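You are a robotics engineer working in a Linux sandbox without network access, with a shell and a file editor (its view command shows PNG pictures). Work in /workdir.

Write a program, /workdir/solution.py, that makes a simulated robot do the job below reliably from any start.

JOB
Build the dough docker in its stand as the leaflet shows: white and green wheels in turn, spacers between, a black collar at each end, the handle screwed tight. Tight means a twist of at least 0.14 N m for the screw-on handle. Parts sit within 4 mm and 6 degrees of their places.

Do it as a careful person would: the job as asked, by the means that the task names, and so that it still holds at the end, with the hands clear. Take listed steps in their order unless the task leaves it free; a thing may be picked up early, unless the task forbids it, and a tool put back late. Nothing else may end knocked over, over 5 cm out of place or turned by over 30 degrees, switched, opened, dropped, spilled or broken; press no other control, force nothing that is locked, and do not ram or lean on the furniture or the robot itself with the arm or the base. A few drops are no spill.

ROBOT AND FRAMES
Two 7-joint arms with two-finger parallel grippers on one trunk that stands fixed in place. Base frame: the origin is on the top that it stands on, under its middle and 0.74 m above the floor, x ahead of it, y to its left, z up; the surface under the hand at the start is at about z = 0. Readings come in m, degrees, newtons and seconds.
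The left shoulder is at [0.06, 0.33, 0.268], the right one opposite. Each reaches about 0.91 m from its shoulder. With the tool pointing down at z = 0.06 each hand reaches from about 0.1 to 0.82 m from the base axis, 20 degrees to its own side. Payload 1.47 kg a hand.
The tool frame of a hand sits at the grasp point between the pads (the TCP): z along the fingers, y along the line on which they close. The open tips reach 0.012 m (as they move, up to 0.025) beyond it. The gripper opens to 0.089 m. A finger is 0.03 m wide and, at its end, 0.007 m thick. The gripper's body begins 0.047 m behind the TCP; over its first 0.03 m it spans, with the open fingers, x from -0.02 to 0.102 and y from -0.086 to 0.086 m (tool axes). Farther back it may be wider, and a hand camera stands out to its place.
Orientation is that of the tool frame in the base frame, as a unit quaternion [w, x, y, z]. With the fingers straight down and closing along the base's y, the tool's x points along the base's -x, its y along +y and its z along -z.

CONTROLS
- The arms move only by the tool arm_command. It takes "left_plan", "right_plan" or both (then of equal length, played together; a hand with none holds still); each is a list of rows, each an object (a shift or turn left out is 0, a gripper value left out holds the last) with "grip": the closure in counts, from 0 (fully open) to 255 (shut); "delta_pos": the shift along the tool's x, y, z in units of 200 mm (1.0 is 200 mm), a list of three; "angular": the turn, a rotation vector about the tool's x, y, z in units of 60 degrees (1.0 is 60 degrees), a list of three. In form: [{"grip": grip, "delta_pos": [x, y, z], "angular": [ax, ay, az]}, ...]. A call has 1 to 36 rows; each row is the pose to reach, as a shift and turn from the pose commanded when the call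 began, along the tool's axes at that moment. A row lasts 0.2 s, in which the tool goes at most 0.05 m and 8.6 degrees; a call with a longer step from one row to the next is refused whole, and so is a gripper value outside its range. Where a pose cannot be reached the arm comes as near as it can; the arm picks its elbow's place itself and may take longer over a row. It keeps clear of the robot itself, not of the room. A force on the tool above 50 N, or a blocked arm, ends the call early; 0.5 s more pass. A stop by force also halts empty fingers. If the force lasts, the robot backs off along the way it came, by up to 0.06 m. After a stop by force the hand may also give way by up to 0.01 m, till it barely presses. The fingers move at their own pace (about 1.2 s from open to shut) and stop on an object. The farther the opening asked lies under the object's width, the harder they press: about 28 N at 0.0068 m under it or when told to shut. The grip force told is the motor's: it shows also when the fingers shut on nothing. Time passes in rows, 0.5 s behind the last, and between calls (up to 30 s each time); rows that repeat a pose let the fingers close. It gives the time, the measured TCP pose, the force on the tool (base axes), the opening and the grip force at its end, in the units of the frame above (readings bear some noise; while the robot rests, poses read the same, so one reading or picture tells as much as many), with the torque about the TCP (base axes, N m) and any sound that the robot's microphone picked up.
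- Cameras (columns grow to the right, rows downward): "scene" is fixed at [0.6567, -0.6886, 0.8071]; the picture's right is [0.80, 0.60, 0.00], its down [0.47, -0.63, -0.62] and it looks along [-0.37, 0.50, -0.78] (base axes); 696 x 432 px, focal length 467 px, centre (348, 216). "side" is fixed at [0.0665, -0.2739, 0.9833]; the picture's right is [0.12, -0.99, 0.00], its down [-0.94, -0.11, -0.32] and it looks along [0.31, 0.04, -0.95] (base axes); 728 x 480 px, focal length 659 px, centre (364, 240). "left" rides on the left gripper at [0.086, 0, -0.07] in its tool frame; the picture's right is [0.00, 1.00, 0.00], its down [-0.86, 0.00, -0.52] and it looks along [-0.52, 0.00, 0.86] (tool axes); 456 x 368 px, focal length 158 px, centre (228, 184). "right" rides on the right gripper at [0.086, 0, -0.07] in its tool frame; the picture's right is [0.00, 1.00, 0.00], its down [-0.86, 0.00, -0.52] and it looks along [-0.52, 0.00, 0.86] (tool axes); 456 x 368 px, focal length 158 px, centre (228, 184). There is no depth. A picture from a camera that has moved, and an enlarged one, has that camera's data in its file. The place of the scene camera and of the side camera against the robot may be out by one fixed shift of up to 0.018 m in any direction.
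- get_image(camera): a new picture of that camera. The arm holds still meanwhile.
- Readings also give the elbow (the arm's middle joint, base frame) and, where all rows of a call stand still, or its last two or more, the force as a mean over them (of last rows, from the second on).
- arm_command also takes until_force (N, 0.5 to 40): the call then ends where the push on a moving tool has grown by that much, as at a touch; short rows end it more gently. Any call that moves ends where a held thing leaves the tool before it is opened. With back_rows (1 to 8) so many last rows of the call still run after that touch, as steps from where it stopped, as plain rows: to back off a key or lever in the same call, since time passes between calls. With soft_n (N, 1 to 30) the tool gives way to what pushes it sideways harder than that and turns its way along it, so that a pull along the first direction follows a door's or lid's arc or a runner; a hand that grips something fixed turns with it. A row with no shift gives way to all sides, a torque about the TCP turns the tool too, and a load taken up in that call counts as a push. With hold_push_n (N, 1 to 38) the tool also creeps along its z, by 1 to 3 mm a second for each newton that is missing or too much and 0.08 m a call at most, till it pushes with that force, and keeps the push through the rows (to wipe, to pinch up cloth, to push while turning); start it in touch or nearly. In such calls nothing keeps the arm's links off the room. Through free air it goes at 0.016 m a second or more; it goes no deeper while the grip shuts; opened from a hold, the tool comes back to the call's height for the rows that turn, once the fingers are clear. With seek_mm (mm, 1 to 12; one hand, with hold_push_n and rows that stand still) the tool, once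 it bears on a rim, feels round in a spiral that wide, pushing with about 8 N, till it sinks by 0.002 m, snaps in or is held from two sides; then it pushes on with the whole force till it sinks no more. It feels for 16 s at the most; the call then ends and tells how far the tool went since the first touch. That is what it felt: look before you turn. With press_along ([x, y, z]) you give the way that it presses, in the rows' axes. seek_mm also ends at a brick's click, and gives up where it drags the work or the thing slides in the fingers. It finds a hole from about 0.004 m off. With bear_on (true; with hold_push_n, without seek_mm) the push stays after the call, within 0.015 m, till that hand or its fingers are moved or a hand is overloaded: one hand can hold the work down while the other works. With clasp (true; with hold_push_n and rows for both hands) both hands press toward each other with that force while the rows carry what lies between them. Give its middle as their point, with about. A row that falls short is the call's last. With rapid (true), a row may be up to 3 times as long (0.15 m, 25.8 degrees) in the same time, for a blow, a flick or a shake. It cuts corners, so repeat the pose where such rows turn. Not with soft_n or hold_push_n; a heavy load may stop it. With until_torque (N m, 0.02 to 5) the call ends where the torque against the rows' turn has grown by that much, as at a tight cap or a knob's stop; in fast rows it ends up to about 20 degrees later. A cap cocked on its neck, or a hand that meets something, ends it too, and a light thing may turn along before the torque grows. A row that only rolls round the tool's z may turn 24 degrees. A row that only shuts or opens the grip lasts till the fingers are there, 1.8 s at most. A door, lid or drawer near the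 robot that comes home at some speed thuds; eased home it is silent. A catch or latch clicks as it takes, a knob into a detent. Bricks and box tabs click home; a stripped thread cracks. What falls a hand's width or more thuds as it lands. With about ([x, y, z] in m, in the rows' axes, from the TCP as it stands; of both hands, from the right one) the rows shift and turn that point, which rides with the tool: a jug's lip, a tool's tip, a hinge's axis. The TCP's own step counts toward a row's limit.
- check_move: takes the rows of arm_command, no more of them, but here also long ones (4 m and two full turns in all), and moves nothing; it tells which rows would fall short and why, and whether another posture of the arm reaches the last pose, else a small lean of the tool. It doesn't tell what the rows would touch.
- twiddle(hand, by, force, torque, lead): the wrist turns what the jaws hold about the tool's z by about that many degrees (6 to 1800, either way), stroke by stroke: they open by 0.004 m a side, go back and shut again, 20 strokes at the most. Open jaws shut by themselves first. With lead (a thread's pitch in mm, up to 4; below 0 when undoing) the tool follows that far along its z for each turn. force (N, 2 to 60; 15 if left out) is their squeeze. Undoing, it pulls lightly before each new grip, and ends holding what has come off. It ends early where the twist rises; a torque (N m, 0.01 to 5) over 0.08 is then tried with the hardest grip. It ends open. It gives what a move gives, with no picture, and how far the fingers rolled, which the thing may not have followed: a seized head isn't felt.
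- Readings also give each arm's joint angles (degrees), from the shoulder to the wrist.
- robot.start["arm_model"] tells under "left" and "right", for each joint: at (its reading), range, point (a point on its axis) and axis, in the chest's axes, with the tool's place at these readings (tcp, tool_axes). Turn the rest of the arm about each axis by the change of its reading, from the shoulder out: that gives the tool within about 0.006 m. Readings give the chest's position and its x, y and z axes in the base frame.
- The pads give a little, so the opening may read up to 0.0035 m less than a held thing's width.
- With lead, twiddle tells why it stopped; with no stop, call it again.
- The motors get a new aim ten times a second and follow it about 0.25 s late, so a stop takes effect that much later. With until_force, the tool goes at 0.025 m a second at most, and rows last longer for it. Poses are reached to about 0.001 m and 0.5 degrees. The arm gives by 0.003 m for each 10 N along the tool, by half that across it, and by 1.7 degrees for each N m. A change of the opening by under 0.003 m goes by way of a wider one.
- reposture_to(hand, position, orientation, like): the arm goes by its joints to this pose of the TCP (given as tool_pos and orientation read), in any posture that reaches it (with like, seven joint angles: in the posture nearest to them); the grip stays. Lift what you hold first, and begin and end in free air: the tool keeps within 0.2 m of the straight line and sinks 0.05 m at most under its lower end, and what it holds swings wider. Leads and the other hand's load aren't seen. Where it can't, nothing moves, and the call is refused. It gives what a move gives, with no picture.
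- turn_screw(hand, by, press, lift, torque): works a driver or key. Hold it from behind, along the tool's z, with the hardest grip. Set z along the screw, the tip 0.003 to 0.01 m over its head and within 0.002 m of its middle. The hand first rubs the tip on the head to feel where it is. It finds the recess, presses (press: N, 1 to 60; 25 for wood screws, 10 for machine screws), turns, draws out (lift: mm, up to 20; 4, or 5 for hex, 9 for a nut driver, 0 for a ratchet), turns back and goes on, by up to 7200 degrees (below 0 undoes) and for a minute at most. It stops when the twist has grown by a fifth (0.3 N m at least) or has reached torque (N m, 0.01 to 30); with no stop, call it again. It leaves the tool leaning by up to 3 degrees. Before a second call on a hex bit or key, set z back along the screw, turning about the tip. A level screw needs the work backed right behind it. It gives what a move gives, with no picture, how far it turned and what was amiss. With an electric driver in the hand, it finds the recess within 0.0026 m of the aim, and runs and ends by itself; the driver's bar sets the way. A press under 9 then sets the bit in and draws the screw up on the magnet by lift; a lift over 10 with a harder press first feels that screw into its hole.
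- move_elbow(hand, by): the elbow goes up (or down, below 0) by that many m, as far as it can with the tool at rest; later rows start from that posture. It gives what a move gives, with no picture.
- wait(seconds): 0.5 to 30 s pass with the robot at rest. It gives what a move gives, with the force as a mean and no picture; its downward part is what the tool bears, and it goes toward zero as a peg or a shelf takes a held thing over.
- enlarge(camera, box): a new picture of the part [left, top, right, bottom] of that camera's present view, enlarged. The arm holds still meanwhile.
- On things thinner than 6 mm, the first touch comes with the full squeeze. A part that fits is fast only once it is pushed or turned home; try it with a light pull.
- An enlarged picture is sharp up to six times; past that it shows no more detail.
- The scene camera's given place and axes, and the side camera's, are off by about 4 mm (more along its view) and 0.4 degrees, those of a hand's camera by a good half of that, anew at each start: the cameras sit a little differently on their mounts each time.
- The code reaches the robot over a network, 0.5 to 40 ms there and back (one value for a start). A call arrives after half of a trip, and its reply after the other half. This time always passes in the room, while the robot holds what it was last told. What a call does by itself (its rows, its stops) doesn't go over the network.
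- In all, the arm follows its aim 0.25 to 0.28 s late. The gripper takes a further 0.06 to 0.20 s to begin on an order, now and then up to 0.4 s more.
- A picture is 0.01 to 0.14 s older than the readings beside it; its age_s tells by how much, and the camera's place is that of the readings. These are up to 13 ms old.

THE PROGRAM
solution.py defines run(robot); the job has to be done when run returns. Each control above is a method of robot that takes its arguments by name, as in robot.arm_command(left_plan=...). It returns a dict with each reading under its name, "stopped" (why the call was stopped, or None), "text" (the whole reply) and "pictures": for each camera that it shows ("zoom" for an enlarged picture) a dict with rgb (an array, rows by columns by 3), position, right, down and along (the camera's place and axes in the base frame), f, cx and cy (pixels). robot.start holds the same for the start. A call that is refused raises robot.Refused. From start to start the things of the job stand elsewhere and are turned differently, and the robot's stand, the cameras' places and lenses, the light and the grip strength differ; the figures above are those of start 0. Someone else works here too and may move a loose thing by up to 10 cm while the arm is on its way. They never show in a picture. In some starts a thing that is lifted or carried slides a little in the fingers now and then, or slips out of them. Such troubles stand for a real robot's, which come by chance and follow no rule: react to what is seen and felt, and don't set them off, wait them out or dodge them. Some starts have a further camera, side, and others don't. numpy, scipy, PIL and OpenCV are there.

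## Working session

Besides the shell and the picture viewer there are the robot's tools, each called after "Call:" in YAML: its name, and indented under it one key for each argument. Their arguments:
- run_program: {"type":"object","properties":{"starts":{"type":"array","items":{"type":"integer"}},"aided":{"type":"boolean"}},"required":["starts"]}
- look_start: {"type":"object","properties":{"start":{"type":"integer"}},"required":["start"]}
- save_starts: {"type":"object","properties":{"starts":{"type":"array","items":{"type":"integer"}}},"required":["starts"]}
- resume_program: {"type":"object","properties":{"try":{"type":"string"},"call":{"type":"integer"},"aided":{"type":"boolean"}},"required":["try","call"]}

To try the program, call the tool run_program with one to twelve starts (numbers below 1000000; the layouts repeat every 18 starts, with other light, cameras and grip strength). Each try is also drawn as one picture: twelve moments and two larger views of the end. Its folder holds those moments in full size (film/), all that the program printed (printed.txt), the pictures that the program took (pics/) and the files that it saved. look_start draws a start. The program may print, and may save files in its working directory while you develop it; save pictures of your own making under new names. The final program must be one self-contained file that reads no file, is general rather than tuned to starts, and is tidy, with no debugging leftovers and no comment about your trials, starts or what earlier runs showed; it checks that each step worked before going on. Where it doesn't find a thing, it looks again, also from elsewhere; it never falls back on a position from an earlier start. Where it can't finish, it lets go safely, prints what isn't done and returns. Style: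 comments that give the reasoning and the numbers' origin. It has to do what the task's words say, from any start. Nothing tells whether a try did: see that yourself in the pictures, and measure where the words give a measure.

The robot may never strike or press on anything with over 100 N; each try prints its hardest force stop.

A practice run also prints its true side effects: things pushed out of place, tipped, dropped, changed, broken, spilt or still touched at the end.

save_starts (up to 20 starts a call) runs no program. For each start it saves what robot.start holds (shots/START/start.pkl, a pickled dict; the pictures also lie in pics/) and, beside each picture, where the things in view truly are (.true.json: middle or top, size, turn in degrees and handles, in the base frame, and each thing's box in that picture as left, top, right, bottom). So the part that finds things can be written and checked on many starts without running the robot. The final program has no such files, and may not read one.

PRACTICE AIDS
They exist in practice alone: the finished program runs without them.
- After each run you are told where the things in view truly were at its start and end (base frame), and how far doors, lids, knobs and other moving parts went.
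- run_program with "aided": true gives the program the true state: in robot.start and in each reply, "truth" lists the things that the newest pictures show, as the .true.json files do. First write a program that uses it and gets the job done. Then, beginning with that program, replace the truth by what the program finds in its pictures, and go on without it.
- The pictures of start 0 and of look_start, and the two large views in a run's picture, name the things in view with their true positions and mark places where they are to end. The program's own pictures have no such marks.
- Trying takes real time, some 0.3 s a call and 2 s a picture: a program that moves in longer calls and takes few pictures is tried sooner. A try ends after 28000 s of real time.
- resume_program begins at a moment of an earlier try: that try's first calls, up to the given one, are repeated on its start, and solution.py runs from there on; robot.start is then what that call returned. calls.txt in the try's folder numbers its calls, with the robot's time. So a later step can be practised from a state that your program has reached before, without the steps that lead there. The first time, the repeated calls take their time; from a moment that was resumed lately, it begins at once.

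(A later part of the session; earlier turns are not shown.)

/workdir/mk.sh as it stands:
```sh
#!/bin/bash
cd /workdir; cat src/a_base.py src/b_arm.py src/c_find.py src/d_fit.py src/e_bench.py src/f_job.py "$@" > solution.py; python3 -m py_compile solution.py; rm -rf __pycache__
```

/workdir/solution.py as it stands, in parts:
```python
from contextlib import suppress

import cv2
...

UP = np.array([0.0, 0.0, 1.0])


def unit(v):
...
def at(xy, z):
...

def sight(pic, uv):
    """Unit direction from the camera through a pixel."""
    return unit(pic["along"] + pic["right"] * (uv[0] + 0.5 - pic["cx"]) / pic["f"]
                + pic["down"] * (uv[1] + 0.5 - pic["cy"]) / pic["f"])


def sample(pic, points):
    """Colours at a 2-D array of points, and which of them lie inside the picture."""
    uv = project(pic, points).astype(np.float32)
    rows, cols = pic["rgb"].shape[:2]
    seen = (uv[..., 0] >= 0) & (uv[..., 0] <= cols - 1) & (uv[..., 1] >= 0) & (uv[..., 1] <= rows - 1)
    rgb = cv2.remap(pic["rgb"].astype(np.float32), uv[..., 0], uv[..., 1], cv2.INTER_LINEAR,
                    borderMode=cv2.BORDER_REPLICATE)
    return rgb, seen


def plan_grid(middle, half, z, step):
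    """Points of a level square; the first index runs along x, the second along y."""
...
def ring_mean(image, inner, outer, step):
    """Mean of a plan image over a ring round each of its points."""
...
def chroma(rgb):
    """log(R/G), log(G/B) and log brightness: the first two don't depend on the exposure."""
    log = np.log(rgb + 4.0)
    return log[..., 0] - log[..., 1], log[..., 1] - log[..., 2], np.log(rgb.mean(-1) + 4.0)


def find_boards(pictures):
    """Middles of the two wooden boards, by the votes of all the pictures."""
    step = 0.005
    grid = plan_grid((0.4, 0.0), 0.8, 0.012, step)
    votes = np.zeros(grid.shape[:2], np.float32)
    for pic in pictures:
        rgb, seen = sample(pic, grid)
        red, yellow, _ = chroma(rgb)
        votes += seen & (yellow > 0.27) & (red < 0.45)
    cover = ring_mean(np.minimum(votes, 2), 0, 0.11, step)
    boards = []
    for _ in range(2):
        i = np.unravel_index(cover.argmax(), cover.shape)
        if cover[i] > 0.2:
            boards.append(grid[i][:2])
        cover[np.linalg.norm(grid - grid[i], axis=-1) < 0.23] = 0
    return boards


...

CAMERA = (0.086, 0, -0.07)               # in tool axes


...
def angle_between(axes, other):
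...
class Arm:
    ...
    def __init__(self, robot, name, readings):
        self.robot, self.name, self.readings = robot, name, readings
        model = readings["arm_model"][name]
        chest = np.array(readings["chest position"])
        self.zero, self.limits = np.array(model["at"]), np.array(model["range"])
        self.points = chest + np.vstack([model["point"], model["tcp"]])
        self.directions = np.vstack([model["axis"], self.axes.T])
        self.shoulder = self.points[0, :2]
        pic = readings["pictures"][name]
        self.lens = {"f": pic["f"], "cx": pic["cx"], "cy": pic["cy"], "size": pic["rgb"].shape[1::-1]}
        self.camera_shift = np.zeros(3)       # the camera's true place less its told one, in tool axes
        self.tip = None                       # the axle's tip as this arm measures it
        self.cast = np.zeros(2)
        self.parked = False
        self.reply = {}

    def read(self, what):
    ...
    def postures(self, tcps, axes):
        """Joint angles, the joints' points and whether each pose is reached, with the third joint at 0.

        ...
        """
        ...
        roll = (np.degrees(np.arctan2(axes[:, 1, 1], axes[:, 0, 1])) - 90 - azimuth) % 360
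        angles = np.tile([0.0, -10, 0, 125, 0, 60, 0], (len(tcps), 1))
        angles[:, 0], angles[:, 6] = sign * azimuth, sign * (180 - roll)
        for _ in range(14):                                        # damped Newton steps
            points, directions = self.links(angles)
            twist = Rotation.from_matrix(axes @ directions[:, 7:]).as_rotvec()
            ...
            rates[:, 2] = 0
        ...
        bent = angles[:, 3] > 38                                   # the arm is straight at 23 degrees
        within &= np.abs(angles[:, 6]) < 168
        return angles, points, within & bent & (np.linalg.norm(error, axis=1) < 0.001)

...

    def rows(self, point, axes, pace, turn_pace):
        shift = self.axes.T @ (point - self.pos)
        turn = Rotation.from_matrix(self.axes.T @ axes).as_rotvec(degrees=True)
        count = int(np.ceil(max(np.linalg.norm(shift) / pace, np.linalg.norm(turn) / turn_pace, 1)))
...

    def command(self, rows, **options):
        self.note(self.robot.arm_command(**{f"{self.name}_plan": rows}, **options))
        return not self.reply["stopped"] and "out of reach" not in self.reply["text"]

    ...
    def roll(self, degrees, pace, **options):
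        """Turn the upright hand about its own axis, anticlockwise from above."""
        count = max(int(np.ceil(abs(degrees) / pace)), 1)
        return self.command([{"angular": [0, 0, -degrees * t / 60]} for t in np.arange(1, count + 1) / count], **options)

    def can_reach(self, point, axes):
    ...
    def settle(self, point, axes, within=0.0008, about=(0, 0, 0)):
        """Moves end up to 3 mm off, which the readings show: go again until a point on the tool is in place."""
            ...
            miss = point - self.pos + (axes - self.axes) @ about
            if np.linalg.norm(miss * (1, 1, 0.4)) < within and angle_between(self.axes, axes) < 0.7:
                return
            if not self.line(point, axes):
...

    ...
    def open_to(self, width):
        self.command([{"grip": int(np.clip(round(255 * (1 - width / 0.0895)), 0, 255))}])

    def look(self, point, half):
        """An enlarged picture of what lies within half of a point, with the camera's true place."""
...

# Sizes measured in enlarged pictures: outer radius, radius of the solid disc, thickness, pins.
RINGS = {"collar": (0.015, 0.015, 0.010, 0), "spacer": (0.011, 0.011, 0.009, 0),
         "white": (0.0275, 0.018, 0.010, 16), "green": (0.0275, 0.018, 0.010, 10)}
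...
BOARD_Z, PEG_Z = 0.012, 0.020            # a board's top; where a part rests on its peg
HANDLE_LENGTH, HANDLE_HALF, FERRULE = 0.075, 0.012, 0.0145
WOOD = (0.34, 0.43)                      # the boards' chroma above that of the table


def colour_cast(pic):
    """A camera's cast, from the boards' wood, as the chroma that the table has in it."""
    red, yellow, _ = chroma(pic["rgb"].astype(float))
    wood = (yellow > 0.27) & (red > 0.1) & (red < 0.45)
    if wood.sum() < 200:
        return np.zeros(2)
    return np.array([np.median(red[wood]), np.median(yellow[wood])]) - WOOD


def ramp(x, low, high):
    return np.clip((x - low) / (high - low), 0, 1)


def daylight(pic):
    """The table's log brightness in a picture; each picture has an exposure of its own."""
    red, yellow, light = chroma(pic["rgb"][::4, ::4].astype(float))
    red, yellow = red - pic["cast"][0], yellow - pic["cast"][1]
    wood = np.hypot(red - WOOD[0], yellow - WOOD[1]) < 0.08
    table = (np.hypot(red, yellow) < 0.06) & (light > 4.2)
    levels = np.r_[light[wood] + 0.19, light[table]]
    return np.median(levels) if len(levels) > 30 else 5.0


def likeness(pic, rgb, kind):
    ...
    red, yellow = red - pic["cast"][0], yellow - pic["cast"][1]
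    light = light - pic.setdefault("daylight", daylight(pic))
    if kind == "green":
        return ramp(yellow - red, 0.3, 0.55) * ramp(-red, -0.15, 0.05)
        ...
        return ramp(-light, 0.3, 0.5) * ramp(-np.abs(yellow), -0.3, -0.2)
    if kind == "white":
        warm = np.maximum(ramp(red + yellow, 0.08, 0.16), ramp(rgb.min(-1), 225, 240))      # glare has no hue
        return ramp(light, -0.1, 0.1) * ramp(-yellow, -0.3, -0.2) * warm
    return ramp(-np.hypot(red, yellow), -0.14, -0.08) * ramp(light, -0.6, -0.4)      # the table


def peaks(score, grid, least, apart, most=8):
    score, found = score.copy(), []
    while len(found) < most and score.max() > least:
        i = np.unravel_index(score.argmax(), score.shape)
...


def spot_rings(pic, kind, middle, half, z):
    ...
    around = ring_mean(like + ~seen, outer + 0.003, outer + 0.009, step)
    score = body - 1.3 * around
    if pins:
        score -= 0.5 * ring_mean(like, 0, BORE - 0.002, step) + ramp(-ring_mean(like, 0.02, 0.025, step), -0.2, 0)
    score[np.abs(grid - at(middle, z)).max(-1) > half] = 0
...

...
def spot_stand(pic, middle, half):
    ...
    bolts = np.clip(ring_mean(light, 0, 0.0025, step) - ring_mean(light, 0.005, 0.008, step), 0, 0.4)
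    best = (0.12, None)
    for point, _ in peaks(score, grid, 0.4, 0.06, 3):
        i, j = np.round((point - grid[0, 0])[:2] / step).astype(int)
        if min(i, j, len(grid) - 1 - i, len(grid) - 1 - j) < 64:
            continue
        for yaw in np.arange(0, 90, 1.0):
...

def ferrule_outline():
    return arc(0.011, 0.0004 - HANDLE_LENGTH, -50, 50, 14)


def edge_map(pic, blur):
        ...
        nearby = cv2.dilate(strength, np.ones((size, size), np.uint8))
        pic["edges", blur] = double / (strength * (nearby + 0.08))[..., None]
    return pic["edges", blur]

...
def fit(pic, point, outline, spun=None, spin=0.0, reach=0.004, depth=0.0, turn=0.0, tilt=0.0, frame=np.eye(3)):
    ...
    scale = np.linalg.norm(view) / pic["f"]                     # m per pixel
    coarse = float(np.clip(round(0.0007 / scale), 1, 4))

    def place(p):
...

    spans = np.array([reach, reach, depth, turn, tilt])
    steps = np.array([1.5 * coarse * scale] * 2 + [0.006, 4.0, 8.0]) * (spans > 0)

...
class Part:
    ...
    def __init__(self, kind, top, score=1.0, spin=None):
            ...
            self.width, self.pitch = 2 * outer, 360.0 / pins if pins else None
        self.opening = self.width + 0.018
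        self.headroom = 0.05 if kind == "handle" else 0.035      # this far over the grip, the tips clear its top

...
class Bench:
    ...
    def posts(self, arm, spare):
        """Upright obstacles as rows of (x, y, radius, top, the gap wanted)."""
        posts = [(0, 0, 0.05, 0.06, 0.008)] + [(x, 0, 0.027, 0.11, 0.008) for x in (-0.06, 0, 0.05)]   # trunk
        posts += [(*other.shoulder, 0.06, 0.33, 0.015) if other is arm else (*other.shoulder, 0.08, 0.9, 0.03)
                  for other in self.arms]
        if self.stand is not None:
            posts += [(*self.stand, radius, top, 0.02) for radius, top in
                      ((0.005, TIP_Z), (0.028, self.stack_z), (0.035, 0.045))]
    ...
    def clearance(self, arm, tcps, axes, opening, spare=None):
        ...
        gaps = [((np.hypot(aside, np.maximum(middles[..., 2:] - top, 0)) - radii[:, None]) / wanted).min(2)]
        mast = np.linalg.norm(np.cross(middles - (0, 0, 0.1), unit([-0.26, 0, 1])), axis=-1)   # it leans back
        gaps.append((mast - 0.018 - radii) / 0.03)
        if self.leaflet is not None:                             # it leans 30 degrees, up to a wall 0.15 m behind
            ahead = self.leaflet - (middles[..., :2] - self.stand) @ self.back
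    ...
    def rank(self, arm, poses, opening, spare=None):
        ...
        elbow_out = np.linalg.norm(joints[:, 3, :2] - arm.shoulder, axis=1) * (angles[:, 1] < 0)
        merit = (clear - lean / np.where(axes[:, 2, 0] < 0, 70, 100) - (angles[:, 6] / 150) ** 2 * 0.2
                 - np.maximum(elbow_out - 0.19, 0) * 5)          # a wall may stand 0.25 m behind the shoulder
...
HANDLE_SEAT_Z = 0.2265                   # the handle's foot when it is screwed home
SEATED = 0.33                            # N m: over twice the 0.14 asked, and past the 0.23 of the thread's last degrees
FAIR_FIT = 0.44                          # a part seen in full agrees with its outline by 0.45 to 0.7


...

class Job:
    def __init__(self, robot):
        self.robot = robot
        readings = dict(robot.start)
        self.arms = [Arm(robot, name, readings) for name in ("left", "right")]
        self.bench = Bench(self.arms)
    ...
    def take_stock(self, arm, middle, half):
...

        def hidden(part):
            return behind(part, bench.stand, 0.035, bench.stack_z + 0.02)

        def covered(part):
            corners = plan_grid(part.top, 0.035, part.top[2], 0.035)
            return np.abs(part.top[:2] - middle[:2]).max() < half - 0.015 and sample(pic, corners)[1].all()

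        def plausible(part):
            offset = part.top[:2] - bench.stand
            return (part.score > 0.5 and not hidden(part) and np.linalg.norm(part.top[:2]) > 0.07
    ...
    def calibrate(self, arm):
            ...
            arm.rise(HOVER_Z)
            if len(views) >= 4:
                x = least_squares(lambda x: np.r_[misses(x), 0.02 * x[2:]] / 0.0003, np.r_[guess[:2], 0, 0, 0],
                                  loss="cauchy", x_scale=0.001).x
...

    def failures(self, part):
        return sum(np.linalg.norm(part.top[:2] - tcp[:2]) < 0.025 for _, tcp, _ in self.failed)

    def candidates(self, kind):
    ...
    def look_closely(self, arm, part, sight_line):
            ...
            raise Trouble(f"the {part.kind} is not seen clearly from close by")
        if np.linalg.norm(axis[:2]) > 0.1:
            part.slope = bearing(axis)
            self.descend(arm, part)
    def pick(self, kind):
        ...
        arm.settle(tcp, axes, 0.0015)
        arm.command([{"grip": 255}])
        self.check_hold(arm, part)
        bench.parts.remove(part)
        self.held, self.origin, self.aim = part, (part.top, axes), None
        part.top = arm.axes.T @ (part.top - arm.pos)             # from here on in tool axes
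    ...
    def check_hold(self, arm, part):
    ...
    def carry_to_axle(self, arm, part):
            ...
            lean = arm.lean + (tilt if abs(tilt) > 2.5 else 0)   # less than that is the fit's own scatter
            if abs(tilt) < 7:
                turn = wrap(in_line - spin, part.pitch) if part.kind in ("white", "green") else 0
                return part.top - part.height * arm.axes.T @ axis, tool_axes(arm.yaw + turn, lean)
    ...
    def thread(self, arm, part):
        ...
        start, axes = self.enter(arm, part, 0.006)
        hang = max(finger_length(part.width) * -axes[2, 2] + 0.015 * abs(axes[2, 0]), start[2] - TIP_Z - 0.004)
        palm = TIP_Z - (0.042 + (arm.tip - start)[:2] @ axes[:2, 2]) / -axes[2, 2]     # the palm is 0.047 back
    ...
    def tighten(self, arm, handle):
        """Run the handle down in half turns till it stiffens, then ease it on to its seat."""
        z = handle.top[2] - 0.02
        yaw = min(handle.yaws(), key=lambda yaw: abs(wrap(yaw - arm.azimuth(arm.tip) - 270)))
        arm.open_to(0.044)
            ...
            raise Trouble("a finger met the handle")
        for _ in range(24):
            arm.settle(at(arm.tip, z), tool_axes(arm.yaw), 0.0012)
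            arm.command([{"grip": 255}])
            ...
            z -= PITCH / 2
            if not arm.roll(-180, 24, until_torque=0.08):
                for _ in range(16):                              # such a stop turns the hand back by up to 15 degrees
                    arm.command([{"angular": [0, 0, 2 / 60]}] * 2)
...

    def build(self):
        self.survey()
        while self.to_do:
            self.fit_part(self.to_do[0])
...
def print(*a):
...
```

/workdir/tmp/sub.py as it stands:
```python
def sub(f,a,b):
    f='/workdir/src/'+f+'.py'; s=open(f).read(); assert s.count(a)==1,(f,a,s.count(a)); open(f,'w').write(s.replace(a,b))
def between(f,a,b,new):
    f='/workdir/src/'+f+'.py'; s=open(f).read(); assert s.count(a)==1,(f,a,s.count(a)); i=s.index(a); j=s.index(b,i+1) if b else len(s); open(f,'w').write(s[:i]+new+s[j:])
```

View /workdir/runs/027_start9/film.png

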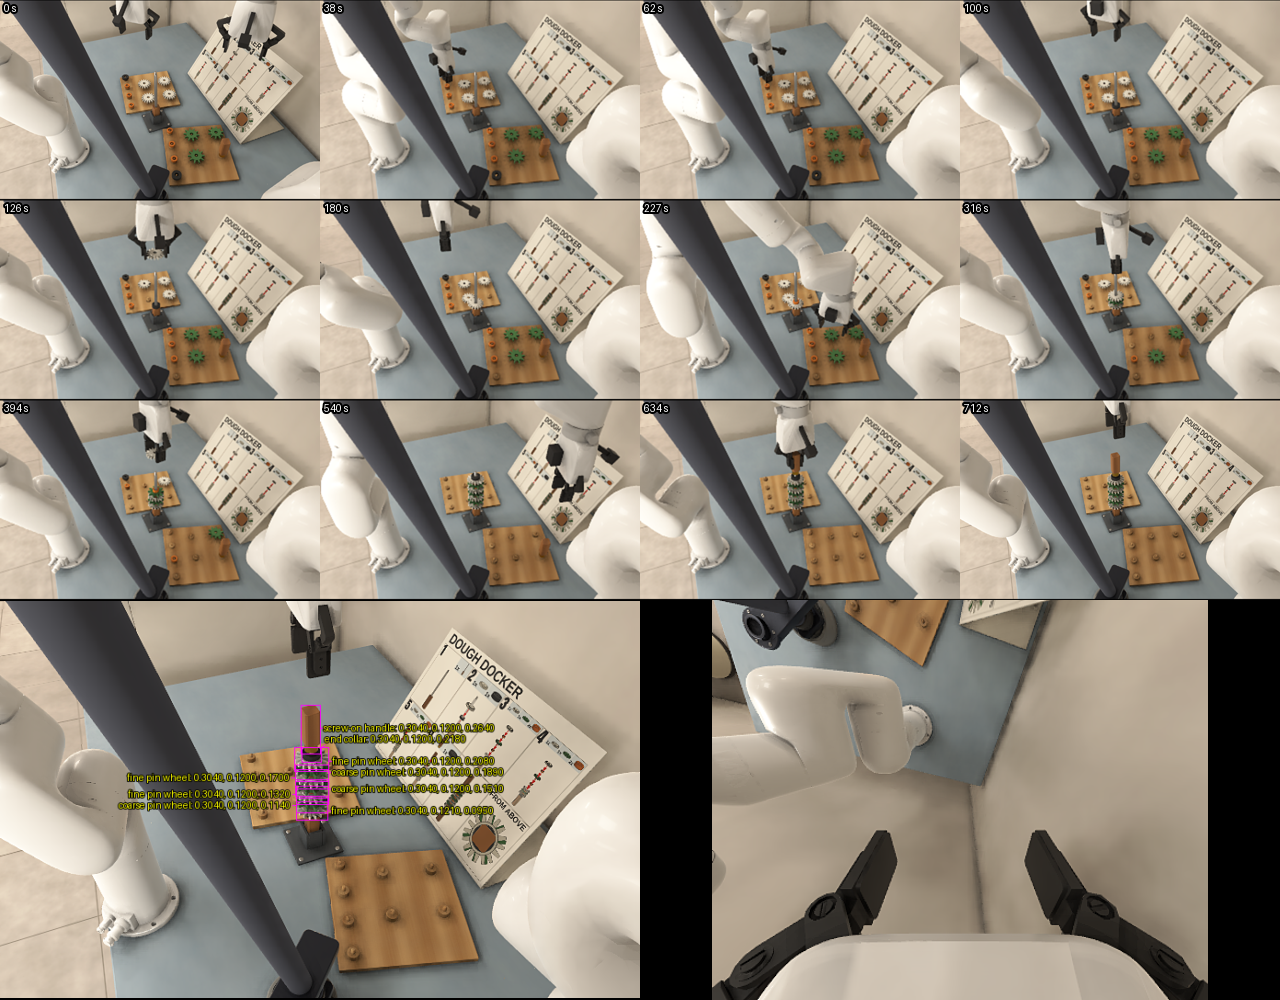

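```bash
cd /workdir; cp -r src src_027; ./mk.sh; python3 - <<'EOF'
import ast,re,collections
src=open('solution.py').read(); t=ast.parse(src)
defs=set()
for n in ast.walk(t):
    if isinstance(n,(ast.FunctionDef,ast.ClassDef)): defs.add(n.name)
    if isinstance(n,ast.Name) and isinstance(n.ctx,ast.Store): defs.add(n.id)
    if isinstance(n,ast.Attribute) and isinstance(n.ctx,ast.Store): defs.add(n.attr)
    if isinstance(n,ast.arg): defs.add(n.arg)
uses=collections.Counter()
for n in ast.walk(t):
    if isinstance(n,ast.Name) and isinstance(n.ctx,ast.Load): uses[n.id]+=1
    if isinstance(n,ast.Attribute) and isinstance(n.ctx,ast.Load): uses[n.attr]+=1
print('unused',[d for d in defs if not uses[d]])
for f in ast.walk(t):
    if isinstance(f,ast.FunctionDef):
        st={n.id for n in ast.walk(f) if isinstance(n,ast.Name) and isinstance(n.ctx,ast.Store)}|{a.arg for a in f.args.args}
        ld={n.id for n in ast.walk(f) if isinstance(n,ast.Name) and isinstance(n.ctx,ast.Load)}
        if st-ld-{'_','self'}: print(f.name,st-ld-{'_','self'})
EOF
grep -n "likeness(" solution.py; grep -n "Trouble(f\?\"" solution.py | wc -l
```

```text
unused ['_', '__init__', 'run', 'sight']
341:def likeness(pic, rgb, kind):
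375:    like = likeness(pic, rgb, kind) * seen
391:        like = likeness(pic, rgb, "handle") * seen
404:    dark = likeness(pic, rgb, "collar") * seen
428:    paper = (likeness(pic, rgb, "white") * seen).mean(1)
24
```

```bash
cd /workdir; cat > tmp/e2.py <<'EOF'
from sub import *
# ---- a_base
sub('a_base','''from contextlib import suppress
''','''"""Build the dough docker: thread 15 rings on the upright axle in the leaflet's order, and screw the handle on.

The fixed cameras are several mm off, too much for a bore with 0.5 mm of play a side, so they only serve to find the
two boards of parts. All else is measured with the camera on the working hand, calibrated on the axle's tip. Each
part is spotted by its colour, placed exactly by fitting its outline to the picture's edges, looked at again in the
hand, led down the axle and then looked for on the stack. A step that fails raises Trouble and is tried again after
a new look.

Lengths are in m and angles in degrees, in the base frame unless said otherwise. The robot's figures come from its
data sheet; the sizes and colours of the parts, the boards and the stand were measured in enlarged pictures.
"""
from contextlib import suppress
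''')
sub('a_base','''UP = np.array([0.0, 0.0, 1.0])
''','''# ---------------------------------------------------------------- geometry and pictures

UP = np.array([0.0, 0.0, 1.0])
''')
between('a_base','def sight(pic, uv):','def sample(','')
sub('a_base','''    log = np.log(rgb + 4.0)
''','''    log = np.log(rgb + 4.0)                  # the 4 keeps the grain of dark pixels from passing for colour
''')
between('a_base','\n\ndef find_boards(',None,'')
# ---- b_arm
sub('b_arm','''CAMERA = (0.086, 0, -0.07)               # in tool axes
''','''CAMERA = (0.086, 0, -0.07)               # the hand camera's told place, in tool axes
''')
sub('b_arm','''        self.cast = np.zeros(2)
''','''        self.cast = np.zeros(2)               # its camera's colour cast
''')
sub('b_arm','''        angles = np.tile([0.0, -10, 0, 125, 0, 60, 0], (len(tcps), 1))
''','''        angles = np.tile([0.0, -10, 0, 125, 0, 60, 0], (len(tcps), 1))      # a first guess: elbow up, hand down
''')
sub('b_arm','''        for _ in range(14):                                        # damped Newton steps
''','''        for _ in range(14):                                        # damped Newton steps; a radian counts as 0.2 m
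''')
sub('b_arm','''        within &= np.abs(angles[:, 6]) < 168
''','''        within &= np.abs(angles[:, 6]) < 168                       # room for the last small turns of the wrist
''')
sub('b_arm','''        return self.command([{"angular": [0, 0, -degrees * t / 60]} for t in np.arange(1, count + 1) / count], **options)
''','''        rows = [{"angular": [0, 0, -degrees * t / 60]} for t in np.arange(1, count + 1) / count]
        return self.command(rows, **options)
''')
sub('b_arm','''    def rows(self, point, axes, pace, turn_pace):
''','''    def rows(self, point, axes, pace, turn_pace):
        """Even steps to a pose, in arm_command's units of 0.2 m and 60 degrees."""
''')
sub('b_arm','''    def command(self, rows, **options):
''','''    def command(self, rows, **options):
        """Play some rows. False if they were stopped or fell short."""
''')
sub('b_arm','''        self.command([{"grip": int(''','''        """The opening falls evenly with the counts, from 0.0895 m at 0 to nothing at 255."""
        self.command([{"grip": int(''')
sub('b_arm','''            if np.linalg.norm(miss * (1, 1, 0.4)) < within and angle_between(self.axes, axes) < 0.7:
''','''            # Height matters less than the sideways miss; the arm gets no nearer than 0.5 degrees.
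            if np.linalg.norm(miss * (1, 1, 0.4)) < within and angle_between(self.axes, axes) < 0.7:
''')
# ---- c_find
sub('c_find','''# Sizes measured in enlarged pictures: outer radius, radius of the solid disc, thickness, pins.
''','''# Outer radius, radius of the solid disc, thickness, number of pins.
''')
sub('c_find','''WOOD = (0.34, 0.43)                      # the boards' chroma above that of the table
''','''WOOD = (0.34, 0.43)                      # the boards' chroma above that of the table


def woody(red, yellow):
    """Yellower than table, wall and paper under any cast, and less red than the spacers."""
    return (yellow > 0.27) & (red < 0.45)


def find_boards(pictures):
    """Middles of the two wooden boards, each about 0.22 m across, by the votes of all the pictures."""
    step = 0.005
    grid = plan_grid((0.4, 0.0), 0.8, BOARD_Z, step)             # all that the arms can reach
    votes = np.zeros(grid.shape[:2], np.float32)
    for pic in pictures:
        rgb, seen = sample(pic, grid)
        votes += seen & woody(*chroma(rgb)[:2])
    cover = ring_mean(np.minimum(votes, 2), 0, 0.11, step)
    boards = []
    for _ in range(2):
        i = np.unravel_index(cover.argmax(), cover.shape)
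        if cover[i] > 0.2:                                       # an arm may hide most of a board
            boards.append(grid[i][:2])
        cover[np.linalg.norm(grid - grid[i], axis=-1) < 0.23] = 0
    return boards
''')
sub('c_find','''    wood = (yellow > 0.27) & (red > 0.1) & (red < 0.45)
''','''    wood = woody(red, yellow) & (red > 0.1)                      # not the green wheels
''')
sub('c_find','''    levels = np.r_[light[wood] + 0.19, light[table]]
''','''    levels = np.r_[light[wood] + 0.19, light[table]]             # the wood is that much darker than the table
''')
sub('c_find','''    light = light - pic.setdefault("daylight", daylight(pic))
''','''    light = light - daylight(pic)
''')
between('c_find','''    if kind == "white":
        warm''','''def peaks(''','''    warm = np.maximum(ramp(red + yellow, 0.08, 0.16), ramp(rgb.min(-1), 225, 240))      # glare has no hue
    return ramp(light, -0.1, 0.1) * ramp(-yellow, -0.3, -0.2) * warm                    # white wheels, paper


''')
sub('c_find','''def peaks(score, grid, least, apart, most=8):
''','''def peaks(score, grid, least, apart, most=8):
    """The best points of a plan image, as (point, score)."""
''')
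sub('c_find','''    score = body - 1.3 * around
    if pins:
''','''    score = body - 1.3 * around                                  # a larger patch of the colour scores under 0
    if pins:                                                     # a wheel also has a hole, and pins round it
''')
sub('c_find','''    best = (0.12, None)
''','''    best = (0.12, None)                                          # bolts are at least an eighth brighter than the plate
''')
sub('c_find','''        if min(i, j, len(grid) - 1 - i, len(grid) - 1 - j) < 64:
''','''        if min(i, j, len(grid) - 1 - i, len(grid) - 1 - j) < 64:           # in mm: the bolts, sought within 12
''')
# ---- d_fit
sub('d_fit','''def ferrule_outline():
''','''def ferrule_outline():
    """The near edge of the round metal foot of the handle."""
''')
sub('d_fit','''        pic["edges", blur] = double / (strength * (nearby + 0.08))[..., None]
''','''        pic["edges", blur] = double / (strength * (nearby + 0.08))[..., None]     # steps under 8 % count as grain
''')
sub('d_fit','''    coarse = float(np.clip(round(0.0007 / scale), 1, 4))
''','''    coarse = float(np.clip(round(0.0007 / scale), 1, 4))        # a blur of 0.7 mm still parts a chamfer's edges
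''')
sub('d_fit','''    spans = np.array([reach, reach, depth, turn, tilt])
''','''    # First try a lattice fine enough that one of its points lies on the blurred edges; then climb.
    spans = np.array([reach, reach, depth, turn, tilt])
''')
# ---- e_bench
sub('e_bench','''        self.opening = self.width + 0.018
''','''        self.opening = self.width + 0.018                        # 9 mm a side, and still clear of its neighbours
''')
sub('e_bench','''        """Upright obstacles as rows of (x, y, radius, top, the gap wanted)."""
''','''        """Upright obstacles but the spare part, as rows of (x, y, radius, top, the gap wanted)."""
''')
sub('e_bench','''        if self.stand is not None:
''','''        if self.stand is not None:                               # the axle, the stack and the stand
''')
sub('e_bench','''        gaps.append((mast - 0.018 - radii) / 0.03)
''','''        gaps.append((mast - 0.018 - radii) / 0.03)
''')
sub('e_bench','''        merit = (clear - lean''','''        # Clearance counts most; then an upright hand, and a wrist far from the end of its roll.
        merit = (clear - lean''')
sub('e_bench','''        mast = np.linalg.norm(np.cross(middles - (0, 0, 0.1), unit([-0.26, 0, 1])), axis=-1)   # it leans back
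        gaps.append((mast - 0.018 - radii) / 0.03)
''','''        pole = np.linalg.norm(np.cross(middles - (0, 0, 0.1), unit([-0.26, 0, 1])), axis=-1)   # it leans back
        gaps.append((pole - 0.018 - radii) / 0.03)
''')
# ---- f_job
sub('f_job','''SEATED = 0.33                            # N m: over twice the 0.14 asked, and past the 0.23 of the thread's last degrees
FAIR_FIT = 0.44                          # a part seen in full agrees with its outline by 0.45 to 0.7
''','''SEATED = 0.33                            # N m: over twice the 0.14 asked, and past the 0.23 of the thread's last turn
FAIR_FIT = 0.44                          # a part seen in full agrees with its outline by 0.45 to 0.7, clutter by 0.25
''')
sub('f_job','''class Job:
    def __init__(self, robot):
''','''class Job:
    """One arm, the nearer to the stand, does the work; the other helps only with what that one can't get at."""

    def __init__(self, robot):
''')
sub('f_job','''        def hidden(part):
            return behind''','''        def hidden(part):                                        # by the stand and its stack
            return behind''')
sub('f_job','''        def covered(part):
''','''        def covered(part):                                       # it would show in this picture if it were there
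''')
sub('f_job','''        def plausible(part):
''','''        def plausible(part):                                     # not on the trunk's foot, nor drawn on the leaflet
''')
sub('f_job','''            if len(views) >= 4:
''','''            if len(views) >= 4:                                  # lines of sight are good to 0.3 mm; one may be false
''')
sub('f_job','''    def failures(self, part):
''','''    def failures(self, part):
        """How many goes at this place came to nothing."""
''')
sub('f_job','''        if np.linalg.norm(axis[:2]) > 0.1:
''','''        if np.linalg.norm(axis[:2]) > 0.1:                       # over 6 degrees: grip it across its slope
''')
sub('f_job','''        arm.command([{"grip": 255}])
        self.check_hold(arm, part)
        bench.parts.remove(part)
''','''        arm.command([{"grip": 255}])                             # the hardest grip, so that it slides least
        self.check_hold(arm, part)
        bench.parts.remove(part)
''')
sub('f_job','''            if abs(tilt) < 7:
''','''            if abs(tilt) < 7:                                    # else lean the hand, and look again
''')
sub('f_job','''        hang = max(finger_length''','''        # hang: how far the fingers or the ring reach under the TCP; palm: the TCP's height with the tip 5 mm from it.
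        hang = max(finger_length''')
sub('f_job','''            if not arm.roll(-180, 24, until_torque=0.08):
''','''            if not arm.roll(-180, 24, until_torque=0.08):        # clear of the torque's noise, of 0.02 N m
''')
sub('f_job','''        for _ in range(24):
            arm.settle(at(arm.tip, z)''','''        for _ in range(24):                                      # twice the thread's length, in half turns
            arm.settle(at(arm.tip, z)''')
sub('f_job','''        z = handle.top[2] - 0.02
''','''        z = handle.top[2] - 0.02                                 # the pads then lie wholly on its flats
''')
sub('f_job','''    def build(self):
''','''    def build(self):
        """A part leaves the list only once it has been seen in its place."""
''')
EOF
cd tmp && python3 e2.py; cd ..; ./mk.sh; awk 'length>120 {print FILENAME": "FNR": "length}' solution.py; wc -l solution.py; grep -c "roll.*-180\|roll" runs/027_start9/log.txt; awk '/>> tighten/{f=1} f' runs/027_start9/log.txt | cut -c1-120 | grep "w 0.02" | head -60 | awk '{print $1,$4,$7,$13,$14}' | tr '\n' ';'
```

```text
1239 solution.py
38
495 618.1 0.2861] -0.01 w;496 620.2 0.2855] 0.05 w;499 624.8 0.2865] -0.01 w;500 626.9 0.2858] 0.05 w;503 631.4 0.2861] 0.0 w;504 634.3 0.2863] 0.01 w;507 639.6 0.2857] -0.02 w;508 642.4 0.2857] 0.03 w;511 647.7 0.2861] -0.02 w;512 649.8 0.2856] 0.04 w;516 655.2 0.2826] -0.01 w;517 657.3 0.282] 0.01 w;520 662.0 0.2832] 0.01 w;521 664.3 0.2827] 0.03 w;524 668.8 0.283] 0.03 w;525 670.9 0.2824] 0.01 w;528 675.7 0.2838] -0.05 w;529 677.8 0.2832] 0.02 w;532 682.3 0.283] 0.05 w;533 685.2 0.2824] -0.01 w;536 690.5 0.2826] 0.0 w;537 693.3 0.2829] 0.03 w;540 698.6 0.2825] 0.01 w;541 700.1 0.2824] -0.09 w;542 701.0 0.2824] 0.04 w;543 702.0 0.2824] 0.03 w;544 702.9 0.2824]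 0.03 w;545 703.8 0.2824] 0.23 w;546 704.7 0.2824] 0.21 w;547 705.6 0.2824] 0.27 w;548 706.5 0.2823] 0.25 w;549 707.4 0.2823] 0.25 w;550 708.3 0.2825] 0.55 w;
```

```bash
cd /workdir; cat > tmp/e3.py <<'EOF'
from sub import *
sub('f_job',"N m: over twice the 0.14 asked, and past the 0.23 of the thread's last turn","N m: over twice the 0.14 asked, and past the 0.25 just before the seat")
sub('f_job',"0.45 to 0.7, clutter by 0.25","0.45 to 0.7")
sub('f_job',"clear of the torque's noise, of 0.02 N m","clear of the torque's noise of about 0.03 N m")
sub('d_fit',"# a blur of 0.7 mm still parts a chamfer's edges","# the first blur: 0.7 mm, about a chamfer's width")
EOF
cd tmp && python3 e3.py; cd ..; ./mk.sh; awk 'length>120 {print FILENAME": "FNR": "length}' solution.py; sed -n 1,30p solution.py; grep -n -i "start [0-9]\|trial\|debug\|earlier\|todo\|open(" solution.py; diff <(cat src_027/[a-f]_*.py | python3 -c "
import ast,sys
t=ast.parse(sys.stdin.read())
for n in ast.walk(t):
    if isinstance(n,(ast.Module,ast.FunctionDef,ast.ClassDef)) and ast.get_docstring(n): n.body=n.body[1:]
print(ast.unparse(t))") <(cat solution.py | python3 -c "
import ast,sys
t=ast.parse(sys.stdin.read())
for n in ast.walk(t):
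    if isinstance(n,(ast.Module,ast.FunctionDef,ast.ClassDef)) and ast.get_docstring(n): n.body=n.body[1:]
print(ast.unparse(t))") | cut -c1-150; cp -r src src_028; md5sum solution.py
```

```text
"""Build the dough docker: thread 15 rings on the upright axle in the leaflet's order, and screw the handle on.

The fixed cameras are several mm off, too much for a bore with 0.5 mm of play a side, so they only serve to find the
two boards of parts. All else is measured with the camera on the working hand, calibrated on the axle's tip. Each
part is spotted by its colour, placed exactly by fitting its outline to the picture's edges, looked at again in the
hand, led down the axle and then looked for on the stack. A step that fails raises Trouble and is tried again after
a new look.

Lengths are in m and angles in degrees, in the base frame unless said otherwise. The robot's figures come from its
data sheet; the sizes and colours of the parts, the boards and the stand were measured in enlarged pictures.
"""
from contextlib import suppress

import cv2
import numpy as np
from scipy.optimize import least_squares
from scipy.spatial.transform import Rotation

# ---------------------------------------------------------------- geometry and pictures

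UP = np.array([0.0, 0.0, 1.0])


def unit(v):
    return np.asarray(v, float) / np.linalg.norm(v)


def heading(deg):
    return np.array([np.cos(np.radians(deg)), np.sin(np.radians(deg))])

31,33d30
< def sight(pic, uv):
<     return unit(pic['along'] + pic['right'] * (uv[0] + 0.5 - pic['cx']) / pic['f'] + pic['down'] * (uv[1] + 0.5 - pic['cy']) / pic['f'])
< 
56,72d52
< 
< def find_boards(pictures):
<     step = 0.005
<     grid = plan_grid((0.4, 0.0), 0.8, 0.012, step)
<     votes = np.zeros(grid.shape[:2], np.float32)
<     for pic in pictures:
<         rgb, seen = sample(pic, grid)
<         red, yellow, _ = chroma(rgb)
<         votes += seen & (yellow > 0.27) & (red < 0.45)
<     cover = ring_mean(np.minimum(votes, 2), 0, 0.11, step)
<     boards = []
<     for _ in range(2):
<         i = np.unravel_index(cover.argmax(), cover.shape)
<         if cover[i] > 0.2:
<             boards.append(grid[i][:2])
<         cover[np.linalg.norm(grid - grid[i], axis=-1) < 0.23] = 0
<     return boards
211c191,192
<         return self.command([{'angular': [0, 0, -degrees * t / 60]} for t in np.arange(1, count + 1) / count], **options)
---
>         rows = [{'angular': [0, 0, -degrees * t / 60]} for t in np.arange(1, count + 1) / count]
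>         return self.command(rows, **options)
254a236,254
> def woody(red, yellow):
>     return (yellow > 0.27) & (red < 0.45)
> 
> def find_boards(pictures):
>     step = 0.005
>     grid = plan_grid((0.4, 0.0), 0.8, BOARD_Z, step)
>     votes = np.zeros(grid.shape[:2], np.float32)
>     for pic in pictures:
>         rgb, seen = sample(pic, grid)
>         votes += seen & woody(*chroma(rgb)[:2])
>     cover = ring_mean(np.minimum(votes, 2), 0, 0.11, step)
>     boards = []
>     for _ in range(2):
>         i = np.unravel_index(cover.argmax(), cover.shape)
>         if cover[i] > 0.2:
>             boards.append(grid[i][:2])
>         cover[np.linalg.norm(grid - grid[i], axis=-1) < 0.23] = 0
>     return boards
> 
257c257
<     wood = (yellow > 0.27) & (red > 0.1) & (red < 0.45)
---
>     wood = woody(red, yellow) & (red > 0.1)
276c276
<     light = light - pic.setdefault('daylight', daylight(pic))
---
>     light = light - daylight(pic)
285,288c285,286
<     if kind == 'white':
<         warm = np.maximum(ramp(red + yellow, 0.08, 0.16), ramp(rgb.min(-1), 225, 240))
<         return ramp(light, -0.1, 0.1) * ramp(-yellow, -0.3, -0.2) * warm
<     return ramp(-np.hypot(red, yellow), -0.14, -0.08) * ramp(light, -0.6, -0.4)
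---
>     warm = np.maximum(ramp(red + yellow, 0.08, 0.16), ramp(rgb.min(-1), 225, 240))
>     return ramp(light, -0.1, 0.1) * ramp(-yellow, -0.3, -0.2) * warm
537,538c535,536
<         mast = np.linalg.norm(np.cross(middles - (0, 0, 0.1), unit([-0.26, 0, 1])), axis=-1)
<         gaps.append((mast - 0.018 - radii) / 0.03)
---
>         pole = np.linalg.norm(np.cross(middles - (0, 0, 0.1), unit([-0.26, 0, 1])), axis=-1)
>         gaps.append((pole - 0.018 - radii) / 0.03)
32fc4226283878de3401e57e9f6fc211  solution.py
```

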